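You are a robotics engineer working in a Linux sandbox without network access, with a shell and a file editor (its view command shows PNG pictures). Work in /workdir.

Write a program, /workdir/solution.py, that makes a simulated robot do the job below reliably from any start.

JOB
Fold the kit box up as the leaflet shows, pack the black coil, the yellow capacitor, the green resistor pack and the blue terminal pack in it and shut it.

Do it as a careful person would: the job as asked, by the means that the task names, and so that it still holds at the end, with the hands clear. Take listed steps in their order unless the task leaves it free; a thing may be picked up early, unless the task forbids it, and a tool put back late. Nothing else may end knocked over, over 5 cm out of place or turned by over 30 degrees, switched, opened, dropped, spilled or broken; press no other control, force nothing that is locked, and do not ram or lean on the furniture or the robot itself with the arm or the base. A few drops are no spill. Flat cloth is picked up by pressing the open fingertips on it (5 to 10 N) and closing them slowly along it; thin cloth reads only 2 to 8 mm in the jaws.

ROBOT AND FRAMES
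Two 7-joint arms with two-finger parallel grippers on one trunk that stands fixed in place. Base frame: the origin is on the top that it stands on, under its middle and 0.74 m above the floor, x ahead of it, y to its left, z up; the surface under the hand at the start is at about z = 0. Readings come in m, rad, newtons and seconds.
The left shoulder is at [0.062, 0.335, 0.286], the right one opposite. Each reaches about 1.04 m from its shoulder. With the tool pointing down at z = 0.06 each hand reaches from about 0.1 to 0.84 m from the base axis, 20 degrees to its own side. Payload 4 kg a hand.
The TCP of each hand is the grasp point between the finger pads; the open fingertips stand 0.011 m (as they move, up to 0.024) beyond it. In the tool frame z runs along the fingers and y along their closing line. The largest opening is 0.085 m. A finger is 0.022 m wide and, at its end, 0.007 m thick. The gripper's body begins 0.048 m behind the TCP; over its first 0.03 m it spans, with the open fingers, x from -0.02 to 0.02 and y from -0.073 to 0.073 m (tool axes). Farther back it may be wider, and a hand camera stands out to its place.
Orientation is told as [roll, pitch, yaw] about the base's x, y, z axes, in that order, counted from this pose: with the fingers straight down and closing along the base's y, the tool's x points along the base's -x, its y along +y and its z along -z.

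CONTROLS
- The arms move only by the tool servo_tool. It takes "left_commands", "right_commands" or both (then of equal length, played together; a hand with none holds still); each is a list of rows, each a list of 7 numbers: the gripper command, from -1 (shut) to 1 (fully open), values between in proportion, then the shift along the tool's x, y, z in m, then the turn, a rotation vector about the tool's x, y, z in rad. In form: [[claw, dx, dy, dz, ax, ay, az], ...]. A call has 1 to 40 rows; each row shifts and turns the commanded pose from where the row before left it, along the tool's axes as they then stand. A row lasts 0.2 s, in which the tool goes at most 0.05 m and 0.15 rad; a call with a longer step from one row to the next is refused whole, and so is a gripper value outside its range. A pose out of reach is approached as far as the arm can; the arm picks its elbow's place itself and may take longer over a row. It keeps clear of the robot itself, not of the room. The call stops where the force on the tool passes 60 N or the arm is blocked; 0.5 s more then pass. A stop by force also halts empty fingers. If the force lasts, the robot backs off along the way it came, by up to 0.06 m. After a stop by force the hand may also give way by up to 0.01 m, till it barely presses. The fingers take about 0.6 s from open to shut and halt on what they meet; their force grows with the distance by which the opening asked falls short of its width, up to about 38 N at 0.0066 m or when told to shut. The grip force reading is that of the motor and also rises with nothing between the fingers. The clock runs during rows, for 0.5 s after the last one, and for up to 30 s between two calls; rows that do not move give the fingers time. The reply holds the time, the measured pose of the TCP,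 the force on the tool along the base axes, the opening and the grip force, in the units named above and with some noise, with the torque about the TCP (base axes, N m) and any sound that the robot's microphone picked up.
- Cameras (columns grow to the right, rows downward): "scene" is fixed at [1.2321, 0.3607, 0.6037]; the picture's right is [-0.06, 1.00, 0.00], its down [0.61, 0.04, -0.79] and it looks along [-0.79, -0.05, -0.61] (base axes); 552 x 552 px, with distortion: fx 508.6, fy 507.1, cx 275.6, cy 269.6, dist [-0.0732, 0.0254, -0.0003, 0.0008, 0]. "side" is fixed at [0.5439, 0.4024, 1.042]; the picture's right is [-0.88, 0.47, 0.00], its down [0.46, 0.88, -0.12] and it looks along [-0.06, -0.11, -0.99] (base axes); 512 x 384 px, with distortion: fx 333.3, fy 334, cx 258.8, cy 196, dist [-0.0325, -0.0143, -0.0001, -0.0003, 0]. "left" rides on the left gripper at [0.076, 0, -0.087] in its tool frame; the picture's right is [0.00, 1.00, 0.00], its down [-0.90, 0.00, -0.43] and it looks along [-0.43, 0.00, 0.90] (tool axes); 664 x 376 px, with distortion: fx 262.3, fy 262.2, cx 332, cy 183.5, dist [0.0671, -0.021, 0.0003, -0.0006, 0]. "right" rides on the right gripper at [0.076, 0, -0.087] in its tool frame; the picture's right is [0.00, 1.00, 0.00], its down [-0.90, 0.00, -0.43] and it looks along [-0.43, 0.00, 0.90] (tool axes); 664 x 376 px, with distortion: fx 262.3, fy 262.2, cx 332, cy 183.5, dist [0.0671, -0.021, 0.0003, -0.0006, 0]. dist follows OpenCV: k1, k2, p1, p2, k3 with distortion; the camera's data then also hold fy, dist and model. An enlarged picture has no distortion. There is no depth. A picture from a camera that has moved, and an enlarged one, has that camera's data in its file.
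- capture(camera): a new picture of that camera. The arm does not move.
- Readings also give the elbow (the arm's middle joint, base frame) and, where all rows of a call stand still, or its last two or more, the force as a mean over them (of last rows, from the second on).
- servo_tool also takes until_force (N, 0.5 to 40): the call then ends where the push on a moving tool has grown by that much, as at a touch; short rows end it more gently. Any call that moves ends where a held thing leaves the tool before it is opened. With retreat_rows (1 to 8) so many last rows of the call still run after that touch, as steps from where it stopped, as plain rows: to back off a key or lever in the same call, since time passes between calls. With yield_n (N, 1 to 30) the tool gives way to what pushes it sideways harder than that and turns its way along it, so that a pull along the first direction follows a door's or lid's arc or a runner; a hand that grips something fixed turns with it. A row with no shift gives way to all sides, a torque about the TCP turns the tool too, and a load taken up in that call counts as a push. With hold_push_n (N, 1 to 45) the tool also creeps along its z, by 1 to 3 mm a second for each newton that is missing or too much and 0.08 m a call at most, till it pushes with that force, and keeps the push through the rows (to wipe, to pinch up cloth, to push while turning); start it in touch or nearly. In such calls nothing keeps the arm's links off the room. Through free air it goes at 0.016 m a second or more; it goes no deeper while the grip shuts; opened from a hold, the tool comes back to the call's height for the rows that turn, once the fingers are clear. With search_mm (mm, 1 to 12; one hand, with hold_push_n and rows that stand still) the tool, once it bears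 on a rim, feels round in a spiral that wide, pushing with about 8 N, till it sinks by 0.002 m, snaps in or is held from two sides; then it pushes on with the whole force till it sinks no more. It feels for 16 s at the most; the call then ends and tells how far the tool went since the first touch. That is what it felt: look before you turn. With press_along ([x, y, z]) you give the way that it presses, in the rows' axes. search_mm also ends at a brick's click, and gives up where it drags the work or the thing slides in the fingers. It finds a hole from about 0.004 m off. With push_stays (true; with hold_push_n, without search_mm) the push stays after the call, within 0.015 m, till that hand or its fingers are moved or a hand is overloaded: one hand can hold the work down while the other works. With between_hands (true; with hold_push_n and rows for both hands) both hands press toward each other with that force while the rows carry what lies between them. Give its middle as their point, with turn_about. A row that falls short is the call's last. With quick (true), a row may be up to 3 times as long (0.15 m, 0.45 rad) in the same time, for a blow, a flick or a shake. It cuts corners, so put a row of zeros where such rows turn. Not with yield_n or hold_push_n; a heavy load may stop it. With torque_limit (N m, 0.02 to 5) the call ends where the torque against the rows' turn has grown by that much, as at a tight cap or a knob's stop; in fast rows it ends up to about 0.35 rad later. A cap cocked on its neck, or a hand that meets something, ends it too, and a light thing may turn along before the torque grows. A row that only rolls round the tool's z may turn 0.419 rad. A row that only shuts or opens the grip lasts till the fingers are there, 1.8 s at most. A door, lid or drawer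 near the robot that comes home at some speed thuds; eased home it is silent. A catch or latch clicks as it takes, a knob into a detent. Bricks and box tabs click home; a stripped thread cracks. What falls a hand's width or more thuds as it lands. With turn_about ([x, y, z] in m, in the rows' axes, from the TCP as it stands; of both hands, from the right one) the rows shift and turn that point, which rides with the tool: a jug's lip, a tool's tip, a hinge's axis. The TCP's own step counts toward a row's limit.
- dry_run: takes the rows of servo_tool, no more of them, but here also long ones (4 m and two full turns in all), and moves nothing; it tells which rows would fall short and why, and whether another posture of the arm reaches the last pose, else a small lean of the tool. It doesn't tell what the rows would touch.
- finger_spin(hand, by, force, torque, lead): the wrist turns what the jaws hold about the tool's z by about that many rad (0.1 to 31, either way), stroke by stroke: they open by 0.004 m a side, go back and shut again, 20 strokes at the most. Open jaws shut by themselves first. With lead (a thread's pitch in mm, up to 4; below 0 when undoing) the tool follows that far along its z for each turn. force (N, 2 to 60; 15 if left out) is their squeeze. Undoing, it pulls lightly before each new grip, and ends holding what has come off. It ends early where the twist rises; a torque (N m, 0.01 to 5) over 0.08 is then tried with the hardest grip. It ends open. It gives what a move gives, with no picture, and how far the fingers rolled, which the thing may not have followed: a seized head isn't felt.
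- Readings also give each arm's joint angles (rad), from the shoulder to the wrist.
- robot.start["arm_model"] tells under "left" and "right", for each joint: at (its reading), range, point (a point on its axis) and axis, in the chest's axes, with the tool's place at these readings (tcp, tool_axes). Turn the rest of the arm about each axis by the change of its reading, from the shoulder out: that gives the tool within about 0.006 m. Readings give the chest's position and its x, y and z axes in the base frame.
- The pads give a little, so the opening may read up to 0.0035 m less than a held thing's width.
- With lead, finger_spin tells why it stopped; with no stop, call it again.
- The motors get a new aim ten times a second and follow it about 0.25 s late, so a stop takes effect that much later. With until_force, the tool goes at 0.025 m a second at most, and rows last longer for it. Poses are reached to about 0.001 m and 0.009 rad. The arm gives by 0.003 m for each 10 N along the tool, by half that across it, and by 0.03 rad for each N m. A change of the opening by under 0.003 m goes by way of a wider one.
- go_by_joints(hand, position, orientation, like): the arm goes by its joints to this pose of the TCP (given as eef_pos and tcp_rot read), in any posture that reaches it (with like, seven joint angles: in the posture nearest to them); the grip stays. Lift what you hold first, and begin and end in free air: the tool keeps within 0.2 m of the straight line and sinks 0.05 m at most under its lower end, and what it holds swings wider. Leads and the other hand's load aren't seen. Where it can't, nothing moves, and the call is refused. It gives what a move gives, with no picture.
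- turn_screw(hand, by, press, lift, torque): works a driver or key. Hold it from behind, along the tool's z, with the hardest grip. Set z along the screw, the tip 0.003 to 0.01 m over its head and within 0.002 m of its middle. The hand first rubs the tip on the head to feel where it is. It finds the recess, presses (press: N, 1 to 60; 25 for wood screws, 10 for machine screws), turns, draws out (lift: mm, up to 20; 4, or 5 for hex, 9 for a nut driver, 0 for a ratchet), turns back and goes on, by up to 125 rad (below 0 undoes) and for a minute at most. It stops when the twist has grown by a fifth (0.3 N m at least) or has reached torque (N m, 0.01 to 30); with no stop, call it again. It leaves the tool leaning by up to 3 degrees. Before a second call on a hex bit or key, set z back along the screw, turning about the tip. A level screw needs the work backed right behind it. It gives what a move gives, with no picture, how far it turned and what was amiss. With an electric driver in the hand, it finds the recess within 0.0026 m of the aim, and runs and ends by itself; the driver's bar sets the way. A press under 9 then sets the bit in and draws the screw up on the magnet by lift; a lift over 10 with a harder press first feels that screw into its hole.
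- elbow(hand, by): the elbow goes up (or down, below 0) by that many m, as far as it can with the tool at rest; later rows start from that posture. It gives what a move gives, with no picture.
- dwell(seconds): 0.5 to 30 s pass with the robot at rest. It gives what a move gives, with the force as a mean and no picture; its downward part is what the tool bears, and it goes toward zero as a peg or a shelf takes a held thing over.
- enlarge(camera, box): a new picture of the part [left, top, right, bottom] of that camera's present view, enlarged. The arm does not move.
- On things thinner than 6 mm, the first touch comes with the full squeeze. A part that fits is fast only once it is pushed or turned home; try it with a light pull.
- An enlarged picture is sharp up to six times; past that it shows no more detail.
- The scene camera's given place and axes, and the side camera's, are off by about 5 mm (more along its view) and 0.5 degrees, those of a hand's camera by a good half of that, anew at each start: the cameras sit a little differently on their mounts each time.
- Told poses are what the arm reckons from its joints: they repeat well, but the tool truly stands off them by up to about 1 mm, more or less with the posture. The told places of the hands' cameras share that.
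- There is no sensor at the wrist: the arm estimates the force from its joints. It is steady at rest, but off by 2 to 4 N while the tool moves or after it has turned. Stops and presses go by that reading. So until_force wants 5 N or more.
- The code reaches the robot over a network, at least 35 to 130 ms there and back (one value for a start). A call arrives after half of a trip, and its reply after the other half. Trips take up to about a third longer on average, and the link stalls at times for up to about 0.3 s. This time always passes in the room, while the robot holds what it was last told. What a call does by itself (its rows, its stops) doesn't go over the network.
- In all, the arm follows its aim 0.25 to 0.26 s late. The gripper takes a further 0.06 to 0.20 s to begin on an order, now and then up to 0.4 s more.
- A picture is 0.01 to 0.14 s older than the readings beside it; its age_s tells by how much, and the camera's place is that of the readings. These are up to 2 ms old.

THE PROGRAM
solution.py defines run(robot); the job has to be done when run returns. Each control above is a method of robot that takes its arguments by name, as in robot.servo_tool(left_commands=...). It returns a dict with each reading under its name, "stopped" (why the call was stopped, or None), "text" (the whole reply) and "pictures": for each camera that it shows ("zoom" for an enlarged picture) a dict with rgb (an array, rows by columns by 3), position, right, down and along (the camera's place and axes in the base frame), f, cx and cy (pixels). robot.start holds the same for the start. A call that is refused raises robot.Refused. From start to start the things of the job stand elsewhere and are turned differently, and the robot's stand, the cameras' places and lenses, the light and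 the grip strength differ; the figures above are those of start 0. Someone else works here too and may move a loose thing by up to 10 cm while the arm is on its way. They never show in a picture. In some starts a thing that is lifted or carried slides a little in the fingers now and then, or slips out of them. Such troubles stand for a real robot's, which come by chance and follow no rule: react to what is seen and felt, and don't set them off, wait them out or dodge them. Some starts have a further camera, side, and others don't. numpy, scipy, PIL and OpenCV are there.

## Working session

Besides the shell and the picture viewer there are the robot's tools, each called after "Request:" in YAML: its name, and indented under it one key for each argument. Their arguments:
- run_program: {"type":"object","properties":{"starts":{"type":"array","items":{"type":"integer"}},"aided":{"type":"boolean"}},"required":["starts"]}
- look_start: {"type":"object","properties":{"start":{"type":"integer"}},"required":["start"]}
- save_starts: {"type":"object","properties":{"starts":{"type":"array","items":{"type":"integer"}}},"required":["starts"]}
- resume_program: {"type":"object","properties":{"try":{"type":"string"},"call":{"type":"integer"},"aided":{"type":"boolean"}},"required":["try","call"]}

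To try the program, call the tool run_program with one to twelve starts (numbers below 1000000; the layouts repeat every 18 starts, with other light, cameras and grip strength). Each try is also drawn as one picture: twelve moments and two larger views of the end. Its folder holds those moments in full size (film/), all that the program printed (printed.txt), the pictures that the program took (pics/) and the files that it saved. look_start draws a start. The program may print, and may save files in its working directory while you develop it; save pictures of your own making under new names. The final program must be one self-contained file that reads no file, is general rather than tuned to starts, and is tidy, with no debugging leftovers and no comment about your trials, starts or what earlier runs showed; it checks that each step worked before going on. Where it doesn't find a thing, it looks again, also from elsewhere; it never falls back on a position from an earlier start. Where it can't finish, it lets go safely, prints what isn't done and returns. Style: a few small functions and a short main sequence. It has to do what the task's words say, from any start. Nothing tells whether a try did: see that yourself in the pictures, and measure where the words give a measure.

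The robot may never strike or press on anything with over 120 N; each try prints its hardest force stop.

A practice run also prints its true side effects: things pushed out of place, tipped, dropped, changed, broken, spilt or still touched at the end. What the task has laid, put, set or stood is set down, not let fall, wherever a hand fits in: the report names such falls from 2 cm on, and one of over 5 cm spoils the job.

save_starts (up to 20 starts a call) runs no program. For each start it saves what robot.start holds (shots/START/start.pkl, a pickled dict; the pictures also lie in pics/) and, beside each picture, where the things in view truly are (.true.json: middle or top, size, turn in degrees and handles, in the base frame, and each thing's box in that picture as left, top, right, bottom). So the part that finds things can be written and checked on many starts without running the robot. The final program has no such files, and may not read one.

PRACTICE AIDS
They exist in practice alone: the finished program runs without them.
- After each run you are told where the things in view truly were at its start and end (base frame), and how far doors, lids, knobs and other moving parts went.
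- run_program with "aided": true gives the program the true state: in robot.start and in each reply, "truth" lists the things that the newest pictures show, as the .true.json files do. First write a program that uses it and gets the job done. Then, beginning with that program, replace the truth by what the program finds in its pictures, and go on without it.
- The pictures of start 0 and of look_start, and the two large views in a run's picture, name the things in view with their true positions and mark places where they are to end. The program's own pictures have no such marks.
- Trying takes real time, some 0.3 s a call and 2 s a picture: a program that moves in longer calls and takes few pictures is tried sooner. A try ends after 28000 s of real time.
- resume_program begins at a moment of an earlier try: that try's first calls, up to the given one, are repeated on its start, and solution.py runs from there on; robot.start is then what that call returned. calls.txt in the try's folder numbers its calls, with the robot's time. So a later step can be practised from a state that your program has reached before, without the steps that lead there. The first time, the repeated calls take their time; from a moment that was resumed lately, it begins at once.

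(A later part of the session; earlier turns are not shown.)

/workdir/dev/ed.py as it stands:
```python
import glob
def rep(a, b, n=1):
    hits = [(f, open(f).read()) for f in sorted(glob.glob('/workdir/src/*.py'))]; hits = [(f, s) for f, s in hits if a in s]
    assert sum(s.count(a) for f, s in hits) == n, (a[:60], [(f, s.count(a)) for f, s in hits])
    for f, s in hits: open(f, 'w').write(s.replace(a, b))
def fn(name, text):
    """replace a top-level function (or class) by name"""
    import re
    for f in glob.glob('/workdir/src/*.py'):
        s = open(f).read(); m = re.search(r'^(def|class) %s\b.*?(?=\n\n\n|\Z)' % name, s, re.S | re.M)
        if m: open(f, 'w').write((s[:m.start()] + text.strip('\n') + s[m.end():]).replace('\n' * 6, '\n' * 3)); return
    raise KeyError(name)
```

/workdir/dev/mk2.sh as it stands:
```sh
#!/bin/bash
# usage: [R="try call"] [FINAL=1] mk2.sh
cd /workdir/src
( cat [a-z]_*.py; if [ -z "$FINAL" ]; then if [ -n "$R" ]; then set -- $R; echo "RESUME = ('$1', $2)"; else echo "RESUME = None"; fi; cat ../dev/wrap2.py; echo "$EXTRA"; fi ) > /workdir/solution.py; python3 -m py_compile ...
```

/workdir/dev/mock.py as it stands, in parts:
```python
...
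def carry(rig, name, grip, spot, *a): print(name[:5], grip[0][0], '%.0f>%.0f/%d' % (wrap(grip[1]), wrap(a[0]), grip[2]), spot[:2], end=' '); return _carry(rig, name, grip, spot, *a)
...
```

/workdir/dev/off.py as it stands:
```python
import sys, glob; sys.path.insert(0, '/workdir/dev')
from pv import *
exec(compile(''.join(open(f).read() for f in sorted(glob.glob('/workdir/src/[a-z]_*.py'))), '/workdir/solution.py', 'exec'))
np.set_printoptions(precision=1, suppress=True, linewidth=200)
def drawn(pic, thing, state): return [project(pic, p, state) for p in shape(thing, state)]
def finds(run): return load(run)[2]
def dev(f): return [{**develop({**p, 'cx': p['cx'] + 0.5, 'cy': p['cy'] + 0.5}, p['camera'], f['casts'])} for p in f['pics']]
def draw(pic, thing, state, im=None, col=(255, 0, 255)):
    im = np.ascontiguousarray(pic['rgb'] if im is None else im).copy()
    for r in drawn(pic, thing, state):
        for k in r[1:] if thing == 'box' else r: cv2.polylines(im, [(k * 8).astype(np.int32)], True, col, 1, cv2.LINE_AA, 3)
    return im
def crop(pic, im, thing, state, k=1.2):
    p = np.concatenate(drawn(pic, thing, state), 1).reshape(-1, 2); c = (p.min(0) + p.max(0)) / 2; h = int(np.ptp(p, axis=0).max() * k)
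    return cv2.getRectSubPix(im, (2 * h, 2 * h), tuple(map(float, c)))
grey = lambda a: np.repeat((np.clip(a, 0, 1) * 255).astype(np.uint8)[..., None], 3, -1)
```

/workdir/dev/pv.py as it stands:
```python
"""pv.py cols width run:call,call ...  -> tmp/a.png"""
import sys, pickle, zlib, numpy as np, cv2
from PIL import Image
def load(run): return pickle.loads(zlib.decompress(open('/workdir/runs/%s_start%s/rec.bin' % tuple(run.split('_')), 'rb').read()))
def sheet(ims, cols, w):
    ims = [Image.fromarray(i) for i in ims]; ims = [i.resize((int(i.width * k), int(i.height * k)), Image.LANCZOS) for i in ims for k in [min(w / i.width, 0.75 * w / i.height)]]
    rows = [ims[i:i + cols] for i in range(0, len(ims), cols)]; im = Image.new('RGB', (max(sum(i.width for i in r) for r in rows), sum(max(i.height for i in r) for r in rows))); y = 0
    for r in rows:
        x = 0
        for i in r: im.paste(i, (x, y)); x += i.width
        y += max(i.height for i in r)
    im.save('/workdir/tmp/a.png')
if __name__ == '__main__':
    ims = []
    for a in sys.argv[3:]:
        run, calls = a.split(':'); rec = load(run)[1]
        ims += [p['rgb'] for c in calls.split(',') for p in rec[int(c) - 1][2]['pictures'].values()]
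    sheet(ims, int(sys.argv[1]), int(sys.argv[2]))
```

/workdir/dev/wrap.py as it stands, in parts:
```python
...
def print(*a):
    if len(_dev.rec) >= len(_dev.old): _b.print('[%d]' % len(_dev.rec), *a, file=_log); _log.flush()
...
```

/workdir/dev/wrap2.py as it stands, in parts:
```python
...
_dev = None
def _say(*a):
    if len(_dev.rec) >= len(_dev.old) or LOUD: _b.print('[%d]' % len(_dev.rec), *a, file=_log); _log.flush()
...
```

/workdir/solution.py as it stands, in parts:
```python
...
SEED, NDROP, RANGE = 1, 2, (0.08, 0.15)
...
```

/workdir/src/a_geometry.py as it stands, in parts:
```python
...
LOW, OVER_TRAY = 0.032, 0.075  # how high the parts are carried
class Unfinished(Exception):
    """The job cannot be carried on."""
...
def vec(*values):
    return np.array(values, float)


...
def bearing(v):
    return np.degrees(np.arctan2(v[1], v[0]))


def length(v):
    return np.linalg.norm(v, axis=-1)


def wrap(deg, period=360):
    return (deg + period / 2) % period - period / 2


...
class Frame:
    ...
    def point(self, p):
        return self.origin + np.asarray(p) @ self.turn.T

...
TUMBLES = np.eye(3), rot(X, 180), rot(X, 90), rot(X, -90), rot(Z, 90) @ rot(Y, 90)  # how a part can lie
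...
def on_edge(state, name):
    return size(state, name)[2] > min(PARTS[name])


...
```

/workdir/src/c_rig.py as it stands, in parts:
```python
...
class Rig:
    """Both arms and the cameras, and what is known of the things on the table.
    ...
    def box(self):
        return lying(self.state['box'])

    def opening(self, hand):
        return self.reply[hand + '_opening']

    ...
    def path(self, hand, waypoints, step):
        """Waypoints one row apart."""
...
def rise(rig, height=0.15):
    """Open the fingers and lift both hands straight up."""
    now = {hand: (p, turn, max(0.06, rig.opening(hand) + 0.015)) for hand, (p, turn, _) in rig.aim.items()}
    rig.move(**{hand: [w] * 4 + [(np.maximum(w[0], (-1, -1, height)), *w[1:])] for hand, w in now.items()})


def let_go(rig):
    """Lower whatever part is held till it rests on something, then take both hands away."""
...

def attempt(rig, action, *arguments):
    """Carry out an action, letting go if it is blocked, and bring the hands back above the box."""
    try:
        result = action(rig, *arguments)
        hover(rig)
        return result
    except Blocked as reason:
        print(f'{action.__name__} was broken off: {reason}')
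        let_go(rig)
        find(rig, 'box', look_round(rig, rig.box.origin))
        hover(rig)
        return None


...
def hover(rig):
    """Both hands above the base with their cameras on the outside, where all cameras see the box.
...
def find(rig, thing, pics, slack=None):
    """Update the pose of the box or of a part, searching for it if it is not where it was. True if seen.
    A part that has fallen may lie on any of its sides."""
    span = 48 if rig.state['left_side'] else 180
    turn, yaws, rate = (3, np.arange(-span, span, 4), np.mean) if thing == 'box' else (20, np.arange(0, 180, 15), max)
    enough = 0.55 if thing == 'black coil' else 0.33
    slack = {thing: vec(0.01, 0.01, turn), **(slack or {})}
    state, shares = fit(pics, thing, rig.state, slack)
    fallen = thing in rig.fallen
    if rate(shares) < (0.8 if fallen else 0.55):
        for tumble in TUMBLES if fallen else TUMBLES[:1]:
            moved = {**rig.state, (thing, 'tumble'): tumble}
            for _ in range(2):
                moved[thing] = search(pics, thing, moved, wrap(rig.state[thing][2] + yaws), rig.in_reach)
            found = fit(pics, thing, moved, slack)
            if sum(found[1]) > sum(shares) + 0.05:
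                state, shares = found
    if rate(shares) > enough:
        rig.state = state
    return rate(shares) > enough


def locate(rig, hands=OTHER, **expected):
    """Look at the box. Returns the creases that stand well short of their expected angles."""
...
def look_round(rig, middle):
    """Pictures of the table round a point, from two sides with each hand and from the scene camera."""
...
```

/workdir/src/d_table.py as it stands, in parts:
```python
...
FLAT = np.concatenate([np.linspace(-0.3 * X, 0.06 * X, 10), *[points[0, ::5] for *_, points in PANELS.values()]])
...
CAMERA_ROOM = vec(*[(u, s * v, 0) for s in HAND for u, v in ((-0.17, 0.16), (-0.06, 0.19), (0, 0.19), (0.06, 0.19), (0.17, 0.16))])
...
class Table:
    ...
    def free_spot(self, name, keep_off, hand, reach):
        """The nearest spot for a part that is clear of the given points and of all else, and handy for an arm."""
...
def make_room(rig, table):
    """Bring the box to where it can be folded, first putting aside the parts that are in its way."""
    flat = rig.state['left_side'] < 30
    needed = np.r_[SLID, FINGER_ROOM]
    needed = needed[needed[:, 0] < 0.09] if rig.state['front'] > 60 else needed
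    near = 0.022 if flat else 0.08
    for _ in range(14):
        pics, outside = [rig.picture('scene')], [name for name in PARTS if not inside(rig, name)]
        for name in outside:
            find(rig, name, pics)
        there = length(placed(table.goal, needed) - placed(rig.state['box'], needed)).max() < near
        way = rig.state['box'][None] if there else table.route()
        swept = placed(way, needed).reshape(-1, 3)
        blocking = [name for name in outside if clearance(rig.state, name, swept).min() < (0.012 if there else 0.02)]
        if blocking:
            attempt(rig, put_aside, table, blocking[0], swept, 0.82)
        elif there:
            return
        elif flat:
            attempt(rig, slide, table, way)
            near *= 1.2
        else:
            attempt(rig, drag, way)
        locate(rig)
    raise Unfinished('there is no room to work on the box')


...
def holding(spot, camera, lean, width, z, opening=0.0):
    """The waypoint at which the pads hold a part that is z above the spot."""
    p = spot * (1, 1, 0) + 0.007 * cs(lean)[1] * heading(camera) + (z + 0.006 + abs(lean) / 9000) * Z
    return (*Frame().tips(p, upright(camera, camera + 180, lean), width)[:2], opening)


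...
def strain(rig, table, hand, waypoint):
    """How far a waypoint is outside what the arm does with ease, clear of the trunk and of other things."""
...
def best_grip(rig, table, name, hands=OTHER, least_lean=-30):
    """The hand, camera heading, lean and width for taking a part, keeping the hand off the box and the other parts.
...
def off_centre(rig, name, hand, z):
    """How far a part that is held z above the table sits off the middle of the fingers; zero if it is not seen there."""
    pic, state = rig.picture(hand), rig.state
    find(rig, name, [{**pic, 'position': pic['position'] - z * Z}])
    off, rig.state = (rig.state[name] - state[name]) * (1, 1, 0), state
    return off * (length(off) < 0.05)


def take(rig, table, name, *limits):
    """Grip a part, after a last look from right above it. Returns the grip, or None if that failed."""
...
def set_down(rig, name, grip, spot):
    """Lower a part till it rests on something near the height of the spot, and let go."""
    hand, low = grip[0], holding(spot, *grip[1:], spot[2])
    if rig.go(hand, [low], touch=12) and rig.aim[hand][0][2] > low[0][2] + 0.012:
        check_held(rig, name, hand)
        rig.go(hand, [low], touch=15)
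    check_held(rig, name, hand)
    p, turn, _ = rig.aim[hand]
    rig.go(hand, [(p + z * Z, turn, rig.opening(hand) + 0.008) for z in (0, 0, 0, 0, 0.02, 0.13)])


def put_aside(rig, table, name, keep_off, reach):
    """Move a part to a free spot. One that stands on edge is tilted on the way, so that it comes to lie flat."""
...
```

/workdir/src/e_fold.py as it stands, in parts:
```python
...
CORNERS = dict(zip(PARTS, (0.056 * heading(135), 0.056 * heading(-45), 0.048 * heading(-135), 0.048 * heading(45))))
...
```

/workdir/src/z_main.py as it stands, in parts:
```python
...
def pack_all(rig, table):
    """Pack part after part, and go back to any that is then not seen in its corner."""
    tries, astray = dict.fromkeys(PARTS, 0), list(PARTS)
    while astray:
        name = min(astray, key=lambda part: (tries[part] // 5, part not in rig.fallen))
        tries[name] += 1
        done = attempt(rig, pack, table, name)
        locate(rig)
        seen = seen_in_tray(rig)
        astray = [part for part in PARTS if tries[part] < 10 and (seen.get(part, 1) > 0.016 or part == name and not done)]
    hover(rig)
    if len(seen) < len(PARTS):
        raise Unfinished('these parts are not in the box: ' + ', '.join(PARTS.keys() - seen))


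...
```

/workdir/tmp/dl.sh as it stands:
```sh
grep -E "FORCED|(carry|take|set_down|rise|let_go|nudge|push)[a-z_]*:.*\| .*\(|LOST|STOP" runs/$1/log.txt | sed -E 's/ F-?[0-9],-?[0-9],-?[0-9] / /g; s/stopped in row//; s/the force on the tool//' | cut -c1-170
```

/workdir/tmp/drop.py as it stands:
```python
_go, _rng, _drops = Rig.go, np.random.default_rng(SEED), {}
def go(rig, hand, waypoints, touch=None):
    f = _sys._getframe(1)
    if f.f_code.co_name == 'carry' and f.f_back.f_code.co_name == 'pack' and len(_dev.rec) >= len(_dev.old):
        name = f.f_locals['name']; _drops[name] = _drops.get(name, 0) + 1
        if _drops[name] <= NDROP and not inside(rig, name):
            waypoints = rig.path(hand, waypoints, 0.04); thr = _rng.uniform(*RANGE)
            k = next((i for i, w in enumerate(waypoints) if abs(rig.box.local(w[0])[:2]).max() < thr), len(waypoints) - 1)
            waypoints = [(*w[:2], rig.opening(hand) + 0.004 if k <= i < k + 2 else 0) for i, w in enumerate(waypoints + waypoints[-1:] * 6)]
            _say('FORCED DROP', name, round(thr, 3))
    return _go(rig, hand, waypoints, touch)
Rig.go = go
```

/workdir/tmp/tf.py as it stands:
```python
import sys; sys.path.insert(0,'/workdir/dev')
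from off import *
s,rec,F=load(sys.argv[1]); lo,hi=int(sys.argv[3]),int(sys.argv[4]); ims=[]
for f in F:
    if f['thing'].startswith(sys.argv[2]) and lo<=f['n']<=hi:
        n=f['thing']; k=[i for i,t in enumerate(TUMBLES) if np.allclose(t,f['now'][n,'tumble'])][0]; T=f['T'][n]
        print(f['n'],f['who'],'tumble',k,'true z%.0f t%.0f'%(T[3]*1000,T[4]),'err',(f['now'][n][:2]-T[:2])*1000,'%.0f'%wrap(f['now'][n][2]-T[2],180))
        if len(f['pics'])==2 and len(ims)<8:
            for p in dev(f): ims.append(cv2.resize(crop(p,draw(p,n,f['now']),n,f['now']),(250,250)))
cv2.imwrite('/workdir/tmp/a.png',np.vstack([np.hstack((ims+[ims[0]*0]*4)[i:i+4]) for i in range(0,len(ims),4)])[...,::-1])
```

View /workdir/tmp/a.png

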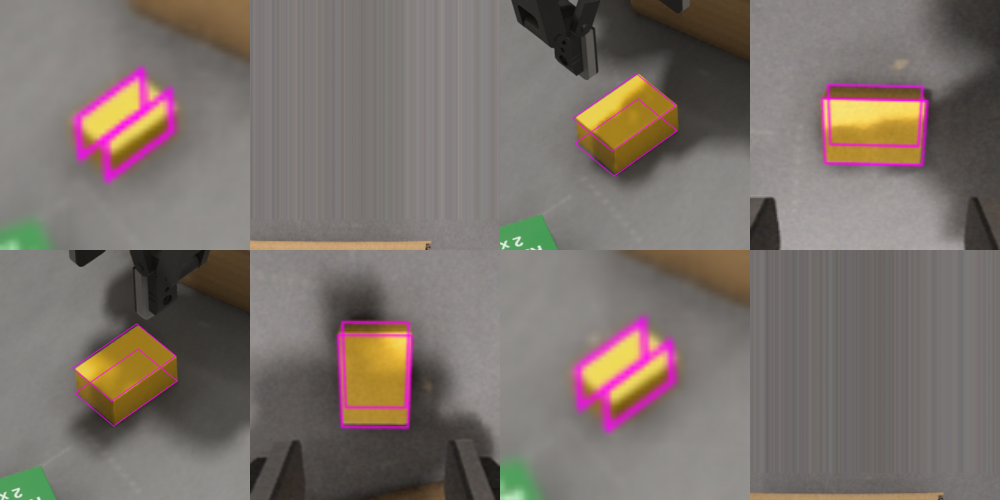

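```bash
cd /workdir/src; PYTHONPATH=../dev python3 - <<'E'
from ed import *
rep('''    if rate(shares) < (0.8 if fallen else 0.55):
        for tumble in TUMBLES if fallen else TUMBLES[:1]:
''','''    if fallen or rate(shares) < 0.55:
        for tumble in TUMBLES if fallen else [rig.state.get((thing, 'tumble'))]:
''',1)
fn('put_aside','''def lay_down(rig, table, name, grip, spot):
    """Lay a gripped part on the table. One that stood on edge is tilted on the way, so that it comes to lie flat."""
    hand, first, lean, width = grip
    lean += on_edge(rig.state, name) * (45 if lean < 10 else -40)
    camera = min(bearing(spot - rig.shoulder[hand]) + np.arange(-150, 151, 15),
                 key=lambda c: strain(rig, table, hand, holding(spot, c, lean, width, 0)) + abs(wrap(c - first)) / 20000)
    set_down(rig, name, carry(rig, name, grip, spot, camera, lean), spot)


def put_aside(rig, table, name, keep_off):
    hand = best_grip(rig, table, name)[0]
    spot = table.free_spot(name, keep_off, hand, 0.82)
    grip = take(rig, table, name, [hand], min(45, (length((spot - rig.shoulder[hand])[:2]) - 0.7) * 200))
    if grip:
        lay_down(rig, table, name, grip, spot)
    rise(rig)
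''')
rep("blocking[0], swept, 0.82)","blocking[0], swept)",1)
fn('pack','''def lay_in_tray(rig, name, grip):
    """Set a gripped part down in its own corner, after a look at the tray and at whether it has slid in the fingers."""
    hand, corner, slid = grip[0], CORNERS[name], np.zeros(3)
    for _ in range(3):
        spot = rig.box.point(corner) - slid
        grip = carry(rig, name, grip, spot, rig.state['box'][2] + wrap(bearing(corner), 180), grip[2])
        locate(rig, [hand])
        slid = off_centre(rig, name, hand, OVER_TRAY)
        if length(rig.box.point(corner) - slid - spot) < 0.007:
            break
    set_down(rig, name, grip, spot + 0.003 * Z)
    rig.fallen.discard(name)


def pack(rig, table, name):
    """Put a part in the tray, or on a handier spot first if the hand has to lean far for it or it stands on edge."""
    grip = take(rig, table, name, best_grip(rig, table, name)[:1])
    if grip and 0 <= grip[2] <= 15 and not on_edge(rig.state, name):
        lay_in_tray(rig, name, grip)
    elif grip:
        tray = rig.box.point(np.r_[FLAT[FLAT[:, 0] < 0.13], CAMERA_ROOM[CAMERA_ROOM[:, 0] < 0.1]])
        lay_down(rig, table, name, grip, table.free_spot(name, tray, grip[0], 0.68))
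    rise(rig)
''')
fn('attempt','''def attempt(rig, action, *arguments):
    """Carry out an action, letting go if it is blocked, and bring the hands back above the box."""
    try:
        action(rig, *arguments)
        hover(rig)
    except Blocked as reason:
        print(f'{action.__name__} was broken off: {reason}')
        let_go(rig)
        find(rig, 'box', look_round(rig, rig.box.origin))
        hover(rig)
''')
rep("        done = attempt(rig, pack, table, name)","        attempt(rig, pack, table, name)",1)
rep("or part == name and not done)]","or part in rig.fallen)]",1)
rep('"""Pack part after part, and go back to any that is then not seen in its corner."""','"""Pack part after part, and go back to any that has fallen or is not seen in its corner."""',1)
E
cd ..; python3 tmp/tf.py 061_373 gre 380 393;  R="059_start373 125" EXTRA="SEED, NDROP, RANGE = 2, 2, (0.03, 0.11)
$(cat tmp/drop.py)" dev/mk2.sh
```

```text
385 put_aside tumble 4 true z33 t90 err [-2.2  3.3] 90
389 put_aside tumble 4 true z33 t90 err [-2.   1.1] -88
393 take tumble 4 true z33 t90 err [-0.2  0.4] 2
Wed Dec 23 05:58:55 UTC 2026
```

View /workdir/tmp/a.png

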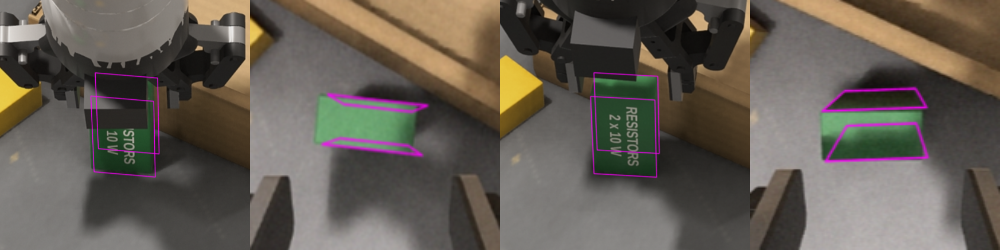

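Request:
resume_program:
  try: "059_start373"
  call: 125
  aided: true

```text
start 373: the program ran to its end; ended at 455 s after 133 calls; force stops 0; side effects: none; picture: runs/062_start373/film.png
truly, at the start (base frame, m): kit box middle [0.428, 0.177, 0.002], turned 86.0 degrees; black coil middle [0.666, 0.323, 0.011], turned -84.0 degrees; kit box inside top [0.426, 0.177, 0.003], turned 86.0 degrees; yellow capacitor middle [0.771, 0.206, 0.011], turned -178.0 degrees; green resistor pack middle [0.731, 0.107, 0.009], turned -41.0 degrees; blue terminal pack middle [0.886, 0.166, 0.011], turned 166.0 degrees; leaflet middle [0.405, -0.159, 0.133], turned 173.0 degrees; kit box right side middle [0.437, 0.289, 0.002], turned to 0.0 degrees (shut 90.0, open 0.0); kit box right front ear middle [0.554, 0.28, 0.002], turned to -0.0 degrees (shut 90.0, open 0.0); kit box left side middle [0.419, 0.065, 0.002], turned to 0.0 degrees (shut 90.0, open 0.0); kit box right back ear middle [0.32, 0.298, 0.002], turned to 0.0 degrees (shut 90.0, open 0.0); kit box left back ear middle [0.303, 0.074, 0.002], turned to 0.0 degrees (shut 90.0, open 0.0); kit box left front ear middle [0.536, 0.056, 0.002], turned to -0.0 degrees (shut 90.0, open 0.0); kit box front wall middle [0.545, 0.168, 0.002], turned to -0.0 degrees (shut 90.0, open 0.0); kit box wall top middle [0.574, 0.166, 0.002], turned to -0.0 degrees (shut 90.0, open 0.0); kit box left lid wing middle [0.188, 0.093, 0.002], turned to 0.0 degrees (shut 90.0, open 0.0)
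truly, at the end (base frame, m): kit box middle [0.452, 0.172, 0.002], turned 86.0 degrees; black coil middle [0.412, 0.214, 0.014], turned -138.0 degrees; kit box inside top [0.45, 0.172, 0.003], turned 86.0 degrees; yellow capacitor middle [0.488, 0.131, 0.014], turned 132.0 degrees; green resistor pack middle [0.414, 0.144, 0.012], turned 42.0 degrees; blue terminal pack middle [0.488, 0.206, 0.014], turned -138.0 degrees; kit box left lid wing middle [0.443, 0.089, 0.033], turned to 87.8 degrees (shut 90.0, open 0.0); kit box right lid wing middle [0.453, 0.255, 0.033], turned to 87.8 degrees (shut 90.0, open 0.0); kit box left side middle [0.446, 0.085, 0.027], turned to 89.2 degrees (shut 90.0, open 0.0); kit box right side middle [0.457, 0.258, 0.027], turned to 89.2 degrees (shut 90.0, open 0.0); kit box lid middle [0.445, 0.172, 0.053], turned to 92.3 degrees (shut 90.0, open 0.0); kit box left back ear middle [0.36, 0.119, 0.027], turned to 89.8 degrees (shut 90.0, open 0.0); kit box right front ear middle [0.544, 0.224, 0.027], turned to 89.6 degrees (shut 90.0, open 0.0); kit box wall top middle [0.54, 0.166, 0.053], turned to 81.6 degrees (shut 90.0, open 0.0); kit box lid flap middle [0.532, 0.167, 0.032], turned to 87.4 degrees (shut 90.0, open 0.0); kit box back wall middle [0.359, 0.178, 0.027], turned to 87.6 degrees (shut 90.0, open 0.0)
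truly, parts that move: kit box right side turns from 90 (shut) to 0 (open) degrees: 0 at the start, 0 to 89.2 on the way, 89.2 at the end; kit box right front ear turns from 90 (shut) to 0 (open) degrees: -0 at the start, -0 to 89.6 on the way, 89.6 at the end; kit box left side turns from 90 (shut) to 0 (open) degrees: 0 at the start, 0 to 89.2 on the way, 89.2 at the end; kit box right back ear turns from 90 (shut) to 0 (open) degrees: 0 at the start, 0 to 89.8 on the way, 89.8 at the end; kit box left back ear turns from 90 (shut) to 0 (open) degrees: 0 at the start, 0 to 89.8 on the way, 89.8 at the end; kit box left front ear turns from 90 (shut) to 0 (open) degrees: -0 at the start, -0 to 89.6 on the way, 89.6 at the end; kit box front wall turns from 90 (shut) to 0 (open) degrees: -0 at the start, -0 to 89.5 on the way, 89.5 at the end; kit box wall top turns from 90 (shut) to 0 (open) degrees: -0 at the start, -0 to 81.6 on the way, 81.6 at the end
```

```bash
cd /workdir; bash tmp/dl.sh 062_start373 | head -70
```

```text
[135] 283s carry:13 L48 R85 | black(408,217,85 y-138 t0) lid=18
[139] 286s set_down:3 L48 R85 | black(408,216,14 y-138 t0)
[158] 312s carry:13 L32 R85 | yello(482,132,85 y131 t0)
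[162] 316s set_down:3 L32 R85 | yello(482,132,14 y131 t0)
[181] 342s carry:13 L36 R85 | green(410,146,85 y42 t0)
[185] 346s set_down:3 L36 R85 | green(409,146,12 y42 t0)
[204] 370s carry:13 L44 R85 | blue(726,162,43 y165 t0)
[205] 372s set_down:3 L44 R85 | blue(725,163,11 y165 t0)
[224] 397s carry:13 L44 R85 | blue(481,209,87 y-139 t0)
[228] 401s set_down:3 L44 R85 | blue(482,208,14 y-139 t0)
```

```bash
cd /workdir; sed -i "s/co_name == 'pack'/co_name == 'lay_in_tray'/" tmp/drop.py; R="059_start373 125" EXTRA="SEED, NDROP, RANGE = 2, 2, (0.03, 0.11)
$(cat tmp/drop.py)" dev/mk2.sh
```

```text
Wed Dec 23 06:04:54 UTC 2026
```

Request:
resume_program:
  try: "059_start373"
  call: 125
  aided: true

```text
start 373: the program ran to its end; ended at 750 s after 351 calls; force stops 0; side effects: kit coil was dropped, not set down; black coil was let fall 6 cm into its place; picture: runs/063_start373/film.png
truly, at the start (base frame, m): kit box middle [0.428, 0.177, 0.002], turned 86.0 degrees; black coil middle [0.666, 0.323, 0.011], turned -84.0 degrees; kit box inside top [0.426, 0.177, 0.003], turned 86.0 degrees; yellow capacitor middle [0.771, 0.206, 0.011], turned -178.0 degrees; green resistor pack middle [0.731, 0.107, 0.009], turned -41.0 degrees; blue terminal pack middle [0.886, 0.166, 0.011], turned 166.0 degrees; leaflet middle [0.405, -0.159, 0.133], turned 173.0 degrees; kit box right side middle [0.437, 0.289, 0.002], turned to 0.0 degrees (shut 90.0, open 0.0); kit box right front ear middle [0.554, 0.28, 0.002], turned to -0.0 degrees (shut 90.0, open 0.0); kit box left side middle [0.419, 0.065, 0.002], turned to 0.0 degrees (shut 90.0, open 0.0); kit box right back ear middle [0.32, 0.298, 0.002], turned to 0.0 degrees (shut 90.0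, open 0.0); kit box left back ear middle [0.303, 0.074, 0.002], turned to 0.0 degrees (shut 90.0, open 0.0); kit box left front ear middle [0.536, 0.056, 0.002], turned to -0.0 degrees (shut 90.0, open 0.0); kit box front wall middle [0.545, 0.168, 0.002], turned to -0.0 degrees (shut 90.0, open 0.0); kit box wall top middle [0.574, 0.166, 0.002], turned to -0.0 degrees (shut 90.0, open 0.0); kit box left lid wing middle [0.188, 0.093, 0.002], turned to 0.0 degrees (shut 90.0, open 0.0)
truly, at the end (base frame, m): kit box middle [0.445, 0.176, 0.002], turned 87.0 degrees; black coil middle [0.405, 0.219, 0.014], turned -93.0 degrees; kit box inside top [0.444, 0.176, 0.003], turned 87.0 degrees; yellow capacitor middle [0.482, 0.133, 0.014], turned 132.0 degrees; green resistor pack middle [0.409, 0.146, 0.012], turned -138.0 degrees; blue terminal pack middle [0.48, 0.21, 0.014], turned -137.0 degrees; kit box right lid wing middle [0.447, 0.259, 0.032], turned to 87.8 degrees (shut 90.0, open 0.0); kit box left lid wing middle [0.438, 0.093, 0.032], turned to 87.8 degrees (shut 90.0, open 0.0); kit box right side middle [0.45, 0.262, 0.027], turned to 89.2 degrees (shut 90.0, open 0.0); kit box left side middle [0.441, 0.089, 0.027], turned to 89.2 degrees (shut 90.0, open 0.0); kit box lid middle [0.439, 0.176, 0.052], turned to 91.2 degrees (shut 90.0, open 0.0); kit box right back ear middle [0.36, 0.239, 0.027], turned to 89.5 degrees (shut 90.0, open 0.0); kit box right front ear middle [0.537, 0.229, 0.027], turned to 89.6 degrees (shut 90.0, open 0.0); kit box left back ear middle [0.354, 0.122, 0.027], turned to 89.5 degrees (shut 90.0, open 0.0); kit box wall top middle [0.534, 0.171, 0.053], turned to 81.6 degrees (shut 90.0, open 0.0); kit box lid flap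 middle [0.526, 0.172, 0.031], turned to 88.7 degrees (shut 90.0, open 0.0)
truly, parts that move: kit box right side turns from 90 (shut) to 0 (open) degrees: 0 at the start, 0 to 89.2 on the way, 89.2 at the end; kit box right front ear turns from 90 (shut) to 0 (open) degrees: -0 at the start, -0 to 89.6 on the way, 89.6 at the end; kit box left side turns from 90 (shut) to 0 (open) degrees: 0 at the start, 0 to 89.2 on the way, 89.2 at the end; kit box right back ear turns from 90 (shut) to 0 (open) degrees: 0 at the start, 0 to 89.5 on the way, 89.5 at the end; kit box left back ear turns from 90 (shut) to 0 (open) degrees: 0 at the start, 0 to 89.5 on the way, 89.5 at the end; kit box left front ear turns from 90 (shut) to 0 (open) degrees: -0 at the start, -0 to 89.6 on the way, 89.6 at the end; kit box front wall turns from 90 (shut) to 0 (open) degrees: -0 at the start, -0 to 89.5 on the way, 89.5 at the end; kit box wall top turns from 90 (shut) to 0 (open) degrees: -0 at the start, -0 to 81.6 on the way, 81.6 at the end
pack was broken off: the black coil slipped out
pack was broken off: the yellow capacitor slipped out
pack was broken off: the green resistor pack slipped out
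pack was broken off: the green resistor pack slipped out
pack was broken off: the blue terminal pack slipped out
pack was broken off: the blue terminal pack slipped out
```

```bash
cd /workdir; bash tmp/dl.sh 063_start373 | head -60
```

```text
[134] FORCED DROP black coil 0.051
[135] 285s carry:13 L0 R85 | black(427,224,14 y-135 t0) lid=18
[162] 321s carry:13 L47 R85 | black(406,218,88 y-93 t0)
[166] 325s set_down:3 L47 R85 | black(406,219,16 y-94 t0)
[184] FORCED DROP yellow capacitor 0.054
[185] 352s carry:13 L0 R85 | yello(479,134,14 y132 t0)
[212] 384s carry:13 L32 R85 | yello(483,131,89 y132 t0)
[216] 388s set_down:3 L32 R85 | yello(482,131,17 y132 t0)
[217] 391s set_down:8 L40 R85 | yello(482,131,14 y132 t0)
[234] FORCED DROP green resistor pack 0.095
[235] 416s carry:13 L0 R85 | green(583,91,9 y128 t180)
[261] FORCED DROP green resistor pack 0.037
[262] 455s carry:13 L0 R85 | green(423,143,12 y-135 t180)
[289] 489s carry:13 L36 R85 | green(409,145,88 y-139 t180)
[293] 493s set_down:3 L36 R85 | green(409,145,15 y-139 t180)
[312] 516s carry:13 L44 R85 | blue(724,164,42 y166 t1)
[313] 518s set_down:3 L44 R85 | blue(725,164,11 y165 t0)
[329] 538s take:18 L66 R85 | blue(669,217,11 y158 t0)
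[347] FORCED DROP blue terminal pack 0.078
[348] 563s carry:13 L0 R85 | blue(566,229,33 y-177 t65)
[375] 597s carry:13 L44 R85 | blue(600,194,91 y-179 t20)
[376] 601s set_down:3 L44 R85 | blue(600,194,26 y-179 t20)
[377] 604s set_down:8 L52 R85 | blue(597,194,11 y-179 t0)
[394] FORCED DROP blue terminal pack 0.088
[395] 626s carry:13 L0 R85 | blue(508,200,34 y-9 t90)
[420] 658s take:20 L44 R85 | blue(511,201,34 y-99 t90)
[422] 661s carry:13 L44 R85 | blue(630,200,90 y-164 t49)
[423] 664s set_down:3 L44 R85 | blue(630,200,31 y-164 t50)
[424] 667s set_down:8 L52 R85 | blue(640,202,11 y-166 t0)
[442] 688s carry:13 L44 R85 | blue(481,209,87 y-138 t1)
[446] 693s set_down:3 L44 R85 | blue(481,208,14 y-138 t0)
```

```bash
cd /workdir; awk -F'[][]' '$2>=131 && $2<=217' runs/063_start373/log.txt | grep -v "see \|look_round\|hover" | cut -c1-150; python3 - <<'E'
import sys; sys.path.insert(0,'/workdir/dev')
from pv import load
s,rec,_=load('063_373')
for n in (135,185,235,262,348,395):
    r=rec[n-1][2]; print(n,r['stopped'],r.get('heard'),[round((x[0]+1)*42.5) for x in rec[n-1][1]['left_commands']])
E
```

```text
[131] 275s take:17 L70 F2,-0,0 R85 F1,1,2 | 
[132] 278s take:18 L70 F-2,-2,0 R85 F0,-0,0 | 
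[133] 280s take:20 L48 F-1,-2,0 R85 F1,-1,-1 | 
[134] FORCED DROP black coil 0.051
[135] 285s carry:13 L0 F0,1,0 R85 F1,-1,0 | black(427,224,14 y-135 t0) lid=18
[136] 288s rise:3 L60 F0,0,-1 R85 F1,-1,0 | 
[137] 289s rise:3 L75 F-0,0,-1 R85 F1,-1,0 | 
[150] 307s seen_in_tray:2 L85 F-1,2,-0 R85 F0,-2,-0 | 
[155] 312s take:5 L61 F-4,2,1 R85 F0,-2,-0 | 
[156]    pic | lfe=90
[158] 313s take:17 L61 F-1,1,-0 R85 F-0,-2,-0 | 
[159] 316s take:18 L61 F0,-0,2 R85 F0,0,-1 | 
[160] 318s take:20 L47 F1,0,1 R85 F0,0,-1 | 
[162] 321s carry:13 L47 F0,-1,-0 R85 F-1,-1,-0 | black(406,218,88 y-93 t0)
[166] 325s set_down:3 L47 F0,1,-2 R85 F-0,0,0 | black(406,219,16 y-94 t0)
[167] 328s set_down:8 L56 F2,2,-3 R85 F0,1,1 | 
[168] 330s rise:3 L71 F1,2,-3 R85 F0,1,1 | 
[173] 338s seen_in_tray:2 L85 F-0,2,-1 R85 F-0,2,0 | 
[178] 341s take:5 L54 F1,2,-2 R85 F-0,1,-0 | 
[181] 342s take:17 L54 F2,0,-0 R85 F-0,1,-1 | 
[182] 345s take:18 L54 F-0,2,-1 R85 F0,0,0 | 
[183] 347s take:20 L32 F-0,1,-0 R85 F-0,0,0 | 
[184] FORCED DROP yellow capacitor 0.054
[185] 352s carry:13 L0 F-3,1,-1 R85 F1,1,-1 | yello(479,134,14 y132 t0)
[186] 354s rise:3 L60 F-3,2,0 R85 F1,2,-1 | 
[187] 356s rise:3 L75 F-3,2,1 R85 F1,2,-1 | 
[200] 373s seen_in_tray:2 L85 F-2,4,-2 R85 F2,-0,1 | 
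[205] 376s take:5 L45 F-0,2,0 R85 F2,-0,1 | 
[207]    pic | rfe=90
[208] 378s take:17 L45 F-3,1,1 R85 F1,-1,2 | 
[209] 380s take:18 L45 F3,0,1 R85 F-0,0,0 | 
[210] 382s take:20 L32 F2,-0,2 R85 F-0,0,0 | 
[212] 384s carry:13 L32 F-0,0,-0 R85 F1,1,-0 | yello(483,131,89 y132 t0)
[216] 388s set_down:3 L32 F0,1,-0 R85 F-0,0,0 | yello(482,131,17 y132 t0)
[217] 391s set_down:8 L40 F2,2,-1 R85 F0,1,1 | yello(482,131,14 y132 t0)
135 None None [0, 0, 0, 0, 0, 0, 0, 0, 0, 52, 52, 0, 0, 0, 0, 0]
185 None None [0, 0, 0, 0, 0, 0, 0, 0, 0, 0, 36, 36, 0, 0, 0, 0, 0]
235 None None [0, 0, 0, 0, 0, 0, 0, 0, 0, 0, 0, 40, 40, 0, 0, 0, 0, 0, 0, 0, 0, 0, 0, 0, 0]
262 None None [0, 0, 0, 0, 0, 0, 0, 0, 0, 0, 0, 0, 0, 0, 0, 40, 40, 0, 0, 0, 0, 0, 0]
348 None None [0, 0, 0, 0, 0, 0, 0, 0, 48, 48, 0, 0, 0, 0, 0, 0, 0]
395 None None [0, 0, 0, 0, 0, 48, 48, 0, 0, 0, 0, 0, 0, 0]
```

```bash
cd /workdir; cat > tmp/drop2.py <<'E'
_go, _rng, _drops = Rig.go, np.random.default_rng(SEED), {}
def go(rig, hand, waypoints, touch=None):
    f = _sys._getframe(1)
    if f.f_code.co_name == 'carry' and f.f_back.f_code.co_name == 'lay_in_tray' and len(_dev.rec) >= len(_dev.old):
        name = f.f_locals['name']
        if name[:3] not in DROPS: raise Unfinished('end of test')
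        if DROPS[name[:3]]:
            u, v = DROPS[name[:3]].pop(0); w = waypoints[0]; p = rig.box.point(vec(u, v, 0) / 1000) + w[0][2] * Z
            waypoints = [w] + [(p, w[1], 0)] * 3 + [(p, w[1], rig.opening(hand) + 0.004)] * 2 + [(p + 0.03 * Z, w[1], rig.opening(hand) + 0.004)] * 2 + [(p + 0.03 * Z, w[1], 0)] * 5
            _say('FORCED DROP', name, u, v)
    return _go(rig, hand, waypoints, touch)
Rig.go = go
E
R="059_start373 125" EXTRA="SEED, DROPS = 2, dict(bla=[(97, 30), (103, 0), (76, 20), (80, -20), (110, 40)])
$(cat tmp/drop2.py)" dev/mk2.sh
```

```text
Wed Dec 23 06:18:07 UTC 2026
```

Request:
resume_program:
  try: "059_start373"
  call: 125
  aided: true

```text
start 373: the program ran to its end; ended at 475 s after 156 calls; force stops 0; side effects: kit coil was dropped, not set down; black coil was let fall 6 cm into its place; picture: runs/064_start373/film.png
truly, at the start (base frame, m): kit box middle [0.428, 0.177, 0.002], turned 86.0 degrees; black coil middle [0.666, 0.323, 0.011], turned -84.0 degrees; kit box inside top [0.426, 0.177, 0.003], turned 86.0 degrees; yellow capacitor middle [0.771, 0.206, 0.011], turned -178.0 degrees; green resistor pack middle [0.731, 0.107, 0.009], turned -41.0 degrees; blue terminal pack middle [0.886, 0.166, 0.011], turned 166.0 degrees; leaflet middle [0.405, -0.159, 0.133], turned 173.0 degrees; kit box right side middle [0.437, 0.289, 0.002], turned to 0.0 degrees (shut 90.0, open 0.0); kit box right front ear middle [0.554, 0.28, 0.002], turned to -0.0 degrees (shut 90.0, open 0.0); kit box left side middle [0.419, 0.065, 0.002], turned to 0.0 degrees (shut 90.0, open 0.0); kit box right back ear middle [0.32, 0.298, 0.002], turned to 0.0 degrees (shut 90.0, open 0.0); kit box left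 back ear middle [0.303, 0.074, 0.002], turned to 0.0 degrees (shut 90.0, open 0.0); kit box left front ear middle [0.536, 0.056, 0.002], turned to -0.0 degrees (shut 90.0, open 0.0); kit box front wall middle [0.545, 0.168, 0.002], turned to -0.0 degrees (shut 90.0, open 0.0); kit box wall top middle [0.574, 0.166, 0.002], turned to -0.0 degrees (shut 90.0, open 0.0); kit box left lid wing middle [0.188, 0.093, 0.002], turned to 0.0 degrees (shut 90.0, open 0.0)
truly, at the end (base frame, m): kit box middle [0.422, 0.167, 0.002], turned 85.0 degrees; black coil middle [0.477, 0.144, 0.027], turned -95.0 degrees; kit box inside top [0.42, 0.167, 0.003], turned 85.0 degrees; yellow capacitor middle [0.773, 0.205, 0.011], turned -178.0 degrees; green resistor pack middle [0.731, 0.107, 0.009], turned -41.0 degrees; blue terminal pack middle [0.886, 0.166, 0.011], turned 166.0 degrees; kit box wall top middle [0.51, 0.16, 0.053], turned to 81.9 degrees (shut 90.0, open 0.0); kit box front wall middle [0.513, 0.16, 0.027], turned to 89.5 degrees (shut 90.0, open 0.0); leaflet middle [0.405, -0.159, 0.133], turned 173.0 degrees; kit box right side middle [0.429, 0.254, 0.027], turned to 88.8 degrees (shut 90.0, open 0.0); kit box left side middle [0.415, 0.08, 0.027], turned to 88.8 degrees (shut 90.0, open 0.0); maple monitor middle [0.82, -0.326, 0.11], turned -175.0 degrees; bamboo baffle middle [1.15, 0.015, 0.034], turned -180.0 degrees; kit box right back ear middle [0.335, 0.233, 0.028], turned to 82.9 degrees (shut 90.0, open 0.0)
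truly, parts that move: kit box right side turns from 90 (shut) to 0 (open) degrees: 0 at the start, 0 to 88.8 on the way, 88.8 at the end; kit box right front ear turns from 90 (shut) to 0 (open) degrees: -0 at the start, -0 to 89.6 on the way, 89.6 at the end; kit box left side turns from 90 (shut) to 0 (open) degrees: 0 at the start, 0 to 88.8 on the way, 88.8 at the end; kit box right back ear turns from 90 (shut) to 0 (open) degrees: 0 at the start, 0 to 83.1 on the way, 82.9 at the end; kit box left back ear turns from 90 (shut) to 0 (open) degrees: 0 at the start, 0 to 83.5 on the way, 83.4 at the end; kit box left front ear turns from 90 (shut) to 0 (open) degrees: -0 at the start, -0 to -0 on the way, -0 at the end; kit box front wall turns from 90 (shut) to 0 (open) degrees: -0 at the start, -0 to 89.5 on the way, 89.5 at the end; kit box wall top turns from 90 (shut) to 0 (open) degrees: -0 at the start, -0 to 81.9 on the way, 81.9 at the end
pack was broken off: the black coil slipped out
pack was broken off: the black coil slipped out
pack was broken off: the black coil slipped out
pack was broken off: the black coil slipped out
Stopped: end of test. Not done: pack the parts, shut the box.
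```

```bash
cd /workdir; bash tmp/dl.sh 064_start373 | head -50; python3 tmp/tf.py 064_373 bla 136 900 | grep -v "take\|lay_in" | head -40
```

```text
[134] FORCED DROP black coil 97 30
[135] 287s carry:13 L0 R85 | box(423,166,2 y-5 t0) black(544,198,11 y-84 t0)
[161] FORCED DROP black coil 103 0
[162] 323s carry:13 L0 R85 | black(575,156,11 y-104 t180)
[188] FORCED DROP black coil 76 20
[189] 357s carry:13 L0 R85 | black(488,183,27 y-95 t90)
[206]    see black [0 0; 22 0; 0 0; 20 0; 38 0; 39 0] err -104.7 27.1 -0.0 LOST
[211]    see black [0 0; 0 32; 11 0; 25 29; 14 52; 12 55] err -104.7 27.1 -0.0 LOST
[229] 410s carry:13 L48 R85 | black(579,136,96 y-93 t45)
[230] 414s set_down:3 L48 R85 | black(580,137,28 y-93 t45)
[231] 416s set_down:8 L56 R85 | black(562,135,11 y-75 t0)
[252] FORCED DROP black coil 80 -20
[253] 442s carry:13 L0 R85 | black(477,144,27 y-95 t90)
152 pack_all tumble 0 true z11 t0 err [-2.1  0.1] -2
157 pack tumble 0 true z11 t0 err [-1.4 -0.6] 1
179 pack_all tumble 1 true z11 t180 err [-4.7 -1.1] 84
184 pack tumble 1 true z11 t180 err [-1.1  0.9] 84
206 pack_all tumble 1 true z27 t90 err [-104.7   27.1] 46
211 pack tumble 1 true z27 t90 err [-104.7   27.1] 46
220 pack tumble 2 true z27 t90 err [-2.6  0.5] 1
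224 pack tumble 2 true z27 t90 err [-4.4 -2.1] 6
239 pack_all tumble 1 true z11 t0 err [-5.2  2.1] -36
244 pack tumble 0 true z11 t0 err [-2.3 -0.2] 2
248 pack tumble 0 true z11 t0 err [-2.4 -0.4] -1
270 pack_all tumble 3 true z27 t90 err [-1.4 -0.1] -0
```

```bash
cd /workdir; grep "see black" runs/064_start373/log.txt | awk -F'[][]' '$2>170'; python3 tmp/tf.py 064_373 bla 222 270 >/dev/null
```

```text
[179]    see black [0 0; 21 0; 70 0; 38 0; 50 0; 46 0] err -4.7 -1.1 0.0 
[184]    see black [77 57; 36 16; 77 52; 0 33; 24 19; 0 15] err -1.1 0.9 -0.0 
[188]    see black [69; 29; 69; 17; 4; 41] err 0.3 -1.5 0.0 
[206]    see black [0 0; 22 0; 0 0; 20 0; 38 0; 39 0] err -104.7 27.1 -0.0 LOST
[211]    see black [0 0; 0 32; 11 0; 25 29; 14 52; 12 55] err -104.7 27.1 -0.0 LOST
[220]    see black [0 0 0 0 0; 26 37 14 8 0; 0 0 0 17 0; 77 67 29 31 56; 61 37 52 38 30; 49 40 48 41 29] err -2.6 0.5 -0.0 
[224]    see black [60 66; 40 23; 16 19; 64 62; 64 66; 51 67] err -4.4 -2.1 -0.0 
[228]    see black [50; 49; 30; 60; 45; 54] err -7.4 -2.1 0.0 
[239]    see black [57 0; 10 0; 75 0; 34 0; 28 0; 28 0] err -5.2 2.1 0.0 
[244]    see black [77 55; 80 86; 77 61; 50 22; 27 40; 28 37] err -2.3 -0.2 0.0 
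[248]    see black [78 86; 80 84; 69 66; 61 5; 48 21; 23 31] err -2.4 -0.4 0.0 
[252]    see black [78; 76; 71; 48; 40; 34] err -0.6 -1.0 0.0 
[270]    see black [0 0; 24 0; 0 0; 30 87; 52 93; 52 92] err -1.4 -0.1 0.0 
```

View /workdir/tmp/a.png

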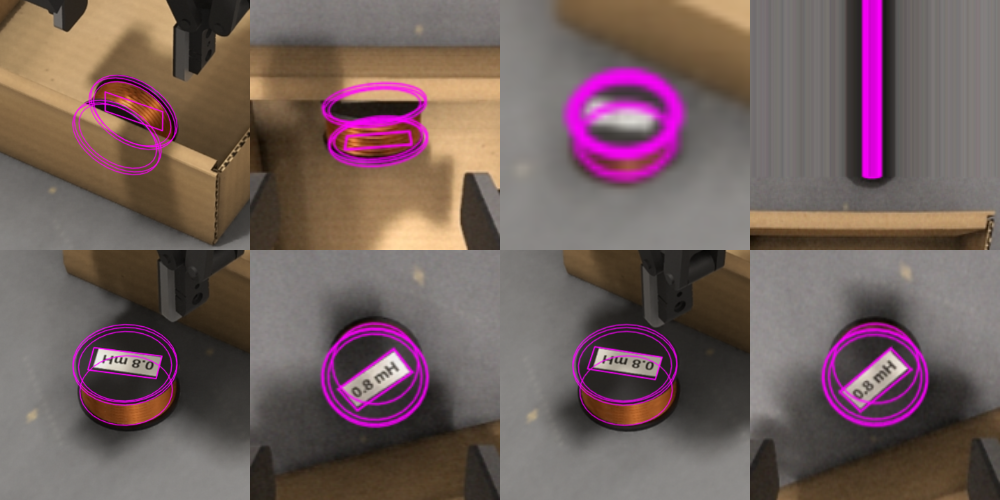

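```bash
cd /workdir/src; PYTHONPATH=../dev python3 - <<'E'
from ed import *
rep('''spot + 0.003 * Z)
    rig.fallen.discard(name)
''','''spot + 0.003 * Z)
''',1)
rep('''for z in (0, 0, 0, 0, 0.02, 0.13)])
''','''for z in (0, 0, 0, 0, 0.02, 0.13)])
    if not on_edge(rig.state, name):
        rig.fallen.discard(name)
''',1)
rep("tries[part] // 5","tries[part] // 7",1)
rep("tries[part] < 10","tries[part] < 14",1)
E
cd ..; dev/mk2.sh; python3 dev/mock.py 104 111 2>&1 | cut -c1-600
```

```text
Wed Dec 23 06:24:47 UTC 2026
104  goal [  0.3    0.03 -32.  ] green r 126>132/15 [ 0.33 -0.42] slid [  0.301   0.019 -34.8  ] black r -118>-79/15 [0.308 0.075] yello l -177>176/35 [ 0.165 -0.195] yello r 176>169/25 [ 0.33 -0.24] yello r -12>-78/0 [ 0.338 -0.034] green r -47>12/0 [0.282 0.011] green r 12>13/0 [0.248 0.027] green l -166>13/15 [0.288 0.012] yello l -78>-76/15 [ 0.352 -0.03 ] blue  r 68>64/-15 [ 0.33 -0.24] blue  r -25>16/0 [0.389 0.039] 
    596 s, 189 calls, 168 pics, cpu 28; rise left j6 115, slide left j4 142, pinned right j7 190, bend_ears left j4 142, bend_ears right pole overlap -13, bend_ears right j7 178, roll_inner_w right j4 145, take right j4 143, carry right j4 141, take right pole overlap -13, carry right pole overlap -13, hover hands overlap -5
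111  goal [ 0.45  0.18 -4.  ] green l -17>-15/0 [ 0.66  -0.015] slid [ 0.45  0.18 -4.  ] black l -1>-45/0 [0.39  0.231] yello l -1>-44/15 [0.471 0.154] green l -16>46/0 [0.398 0.16 ] green l 46>47/0 [0.359 0.154] green l 47>47/0 [0.393 0.122] green l -132>-135/45 [0.6   0.195] green l 46>48/0 [0.401 0.163] green l 48>48/0 [0.363 0.156] green l -131>49/15 [0.402 0.164] green l 49>49/15 [0.407 0.136] green l -131>-132/45 [0.6   0.225] green l 48>50/0 [0.406 0.166] green l 50>50/0 [0.402 0.127] green l 50>50/0 [0.367 0.157] black l 134>-40/15 [0.395 0.24 ] yello l -40>-44/35 [0.615 0.195] yello l
    654 s, 230 calls, 228 pics, cpu 34; take left j4 145
```

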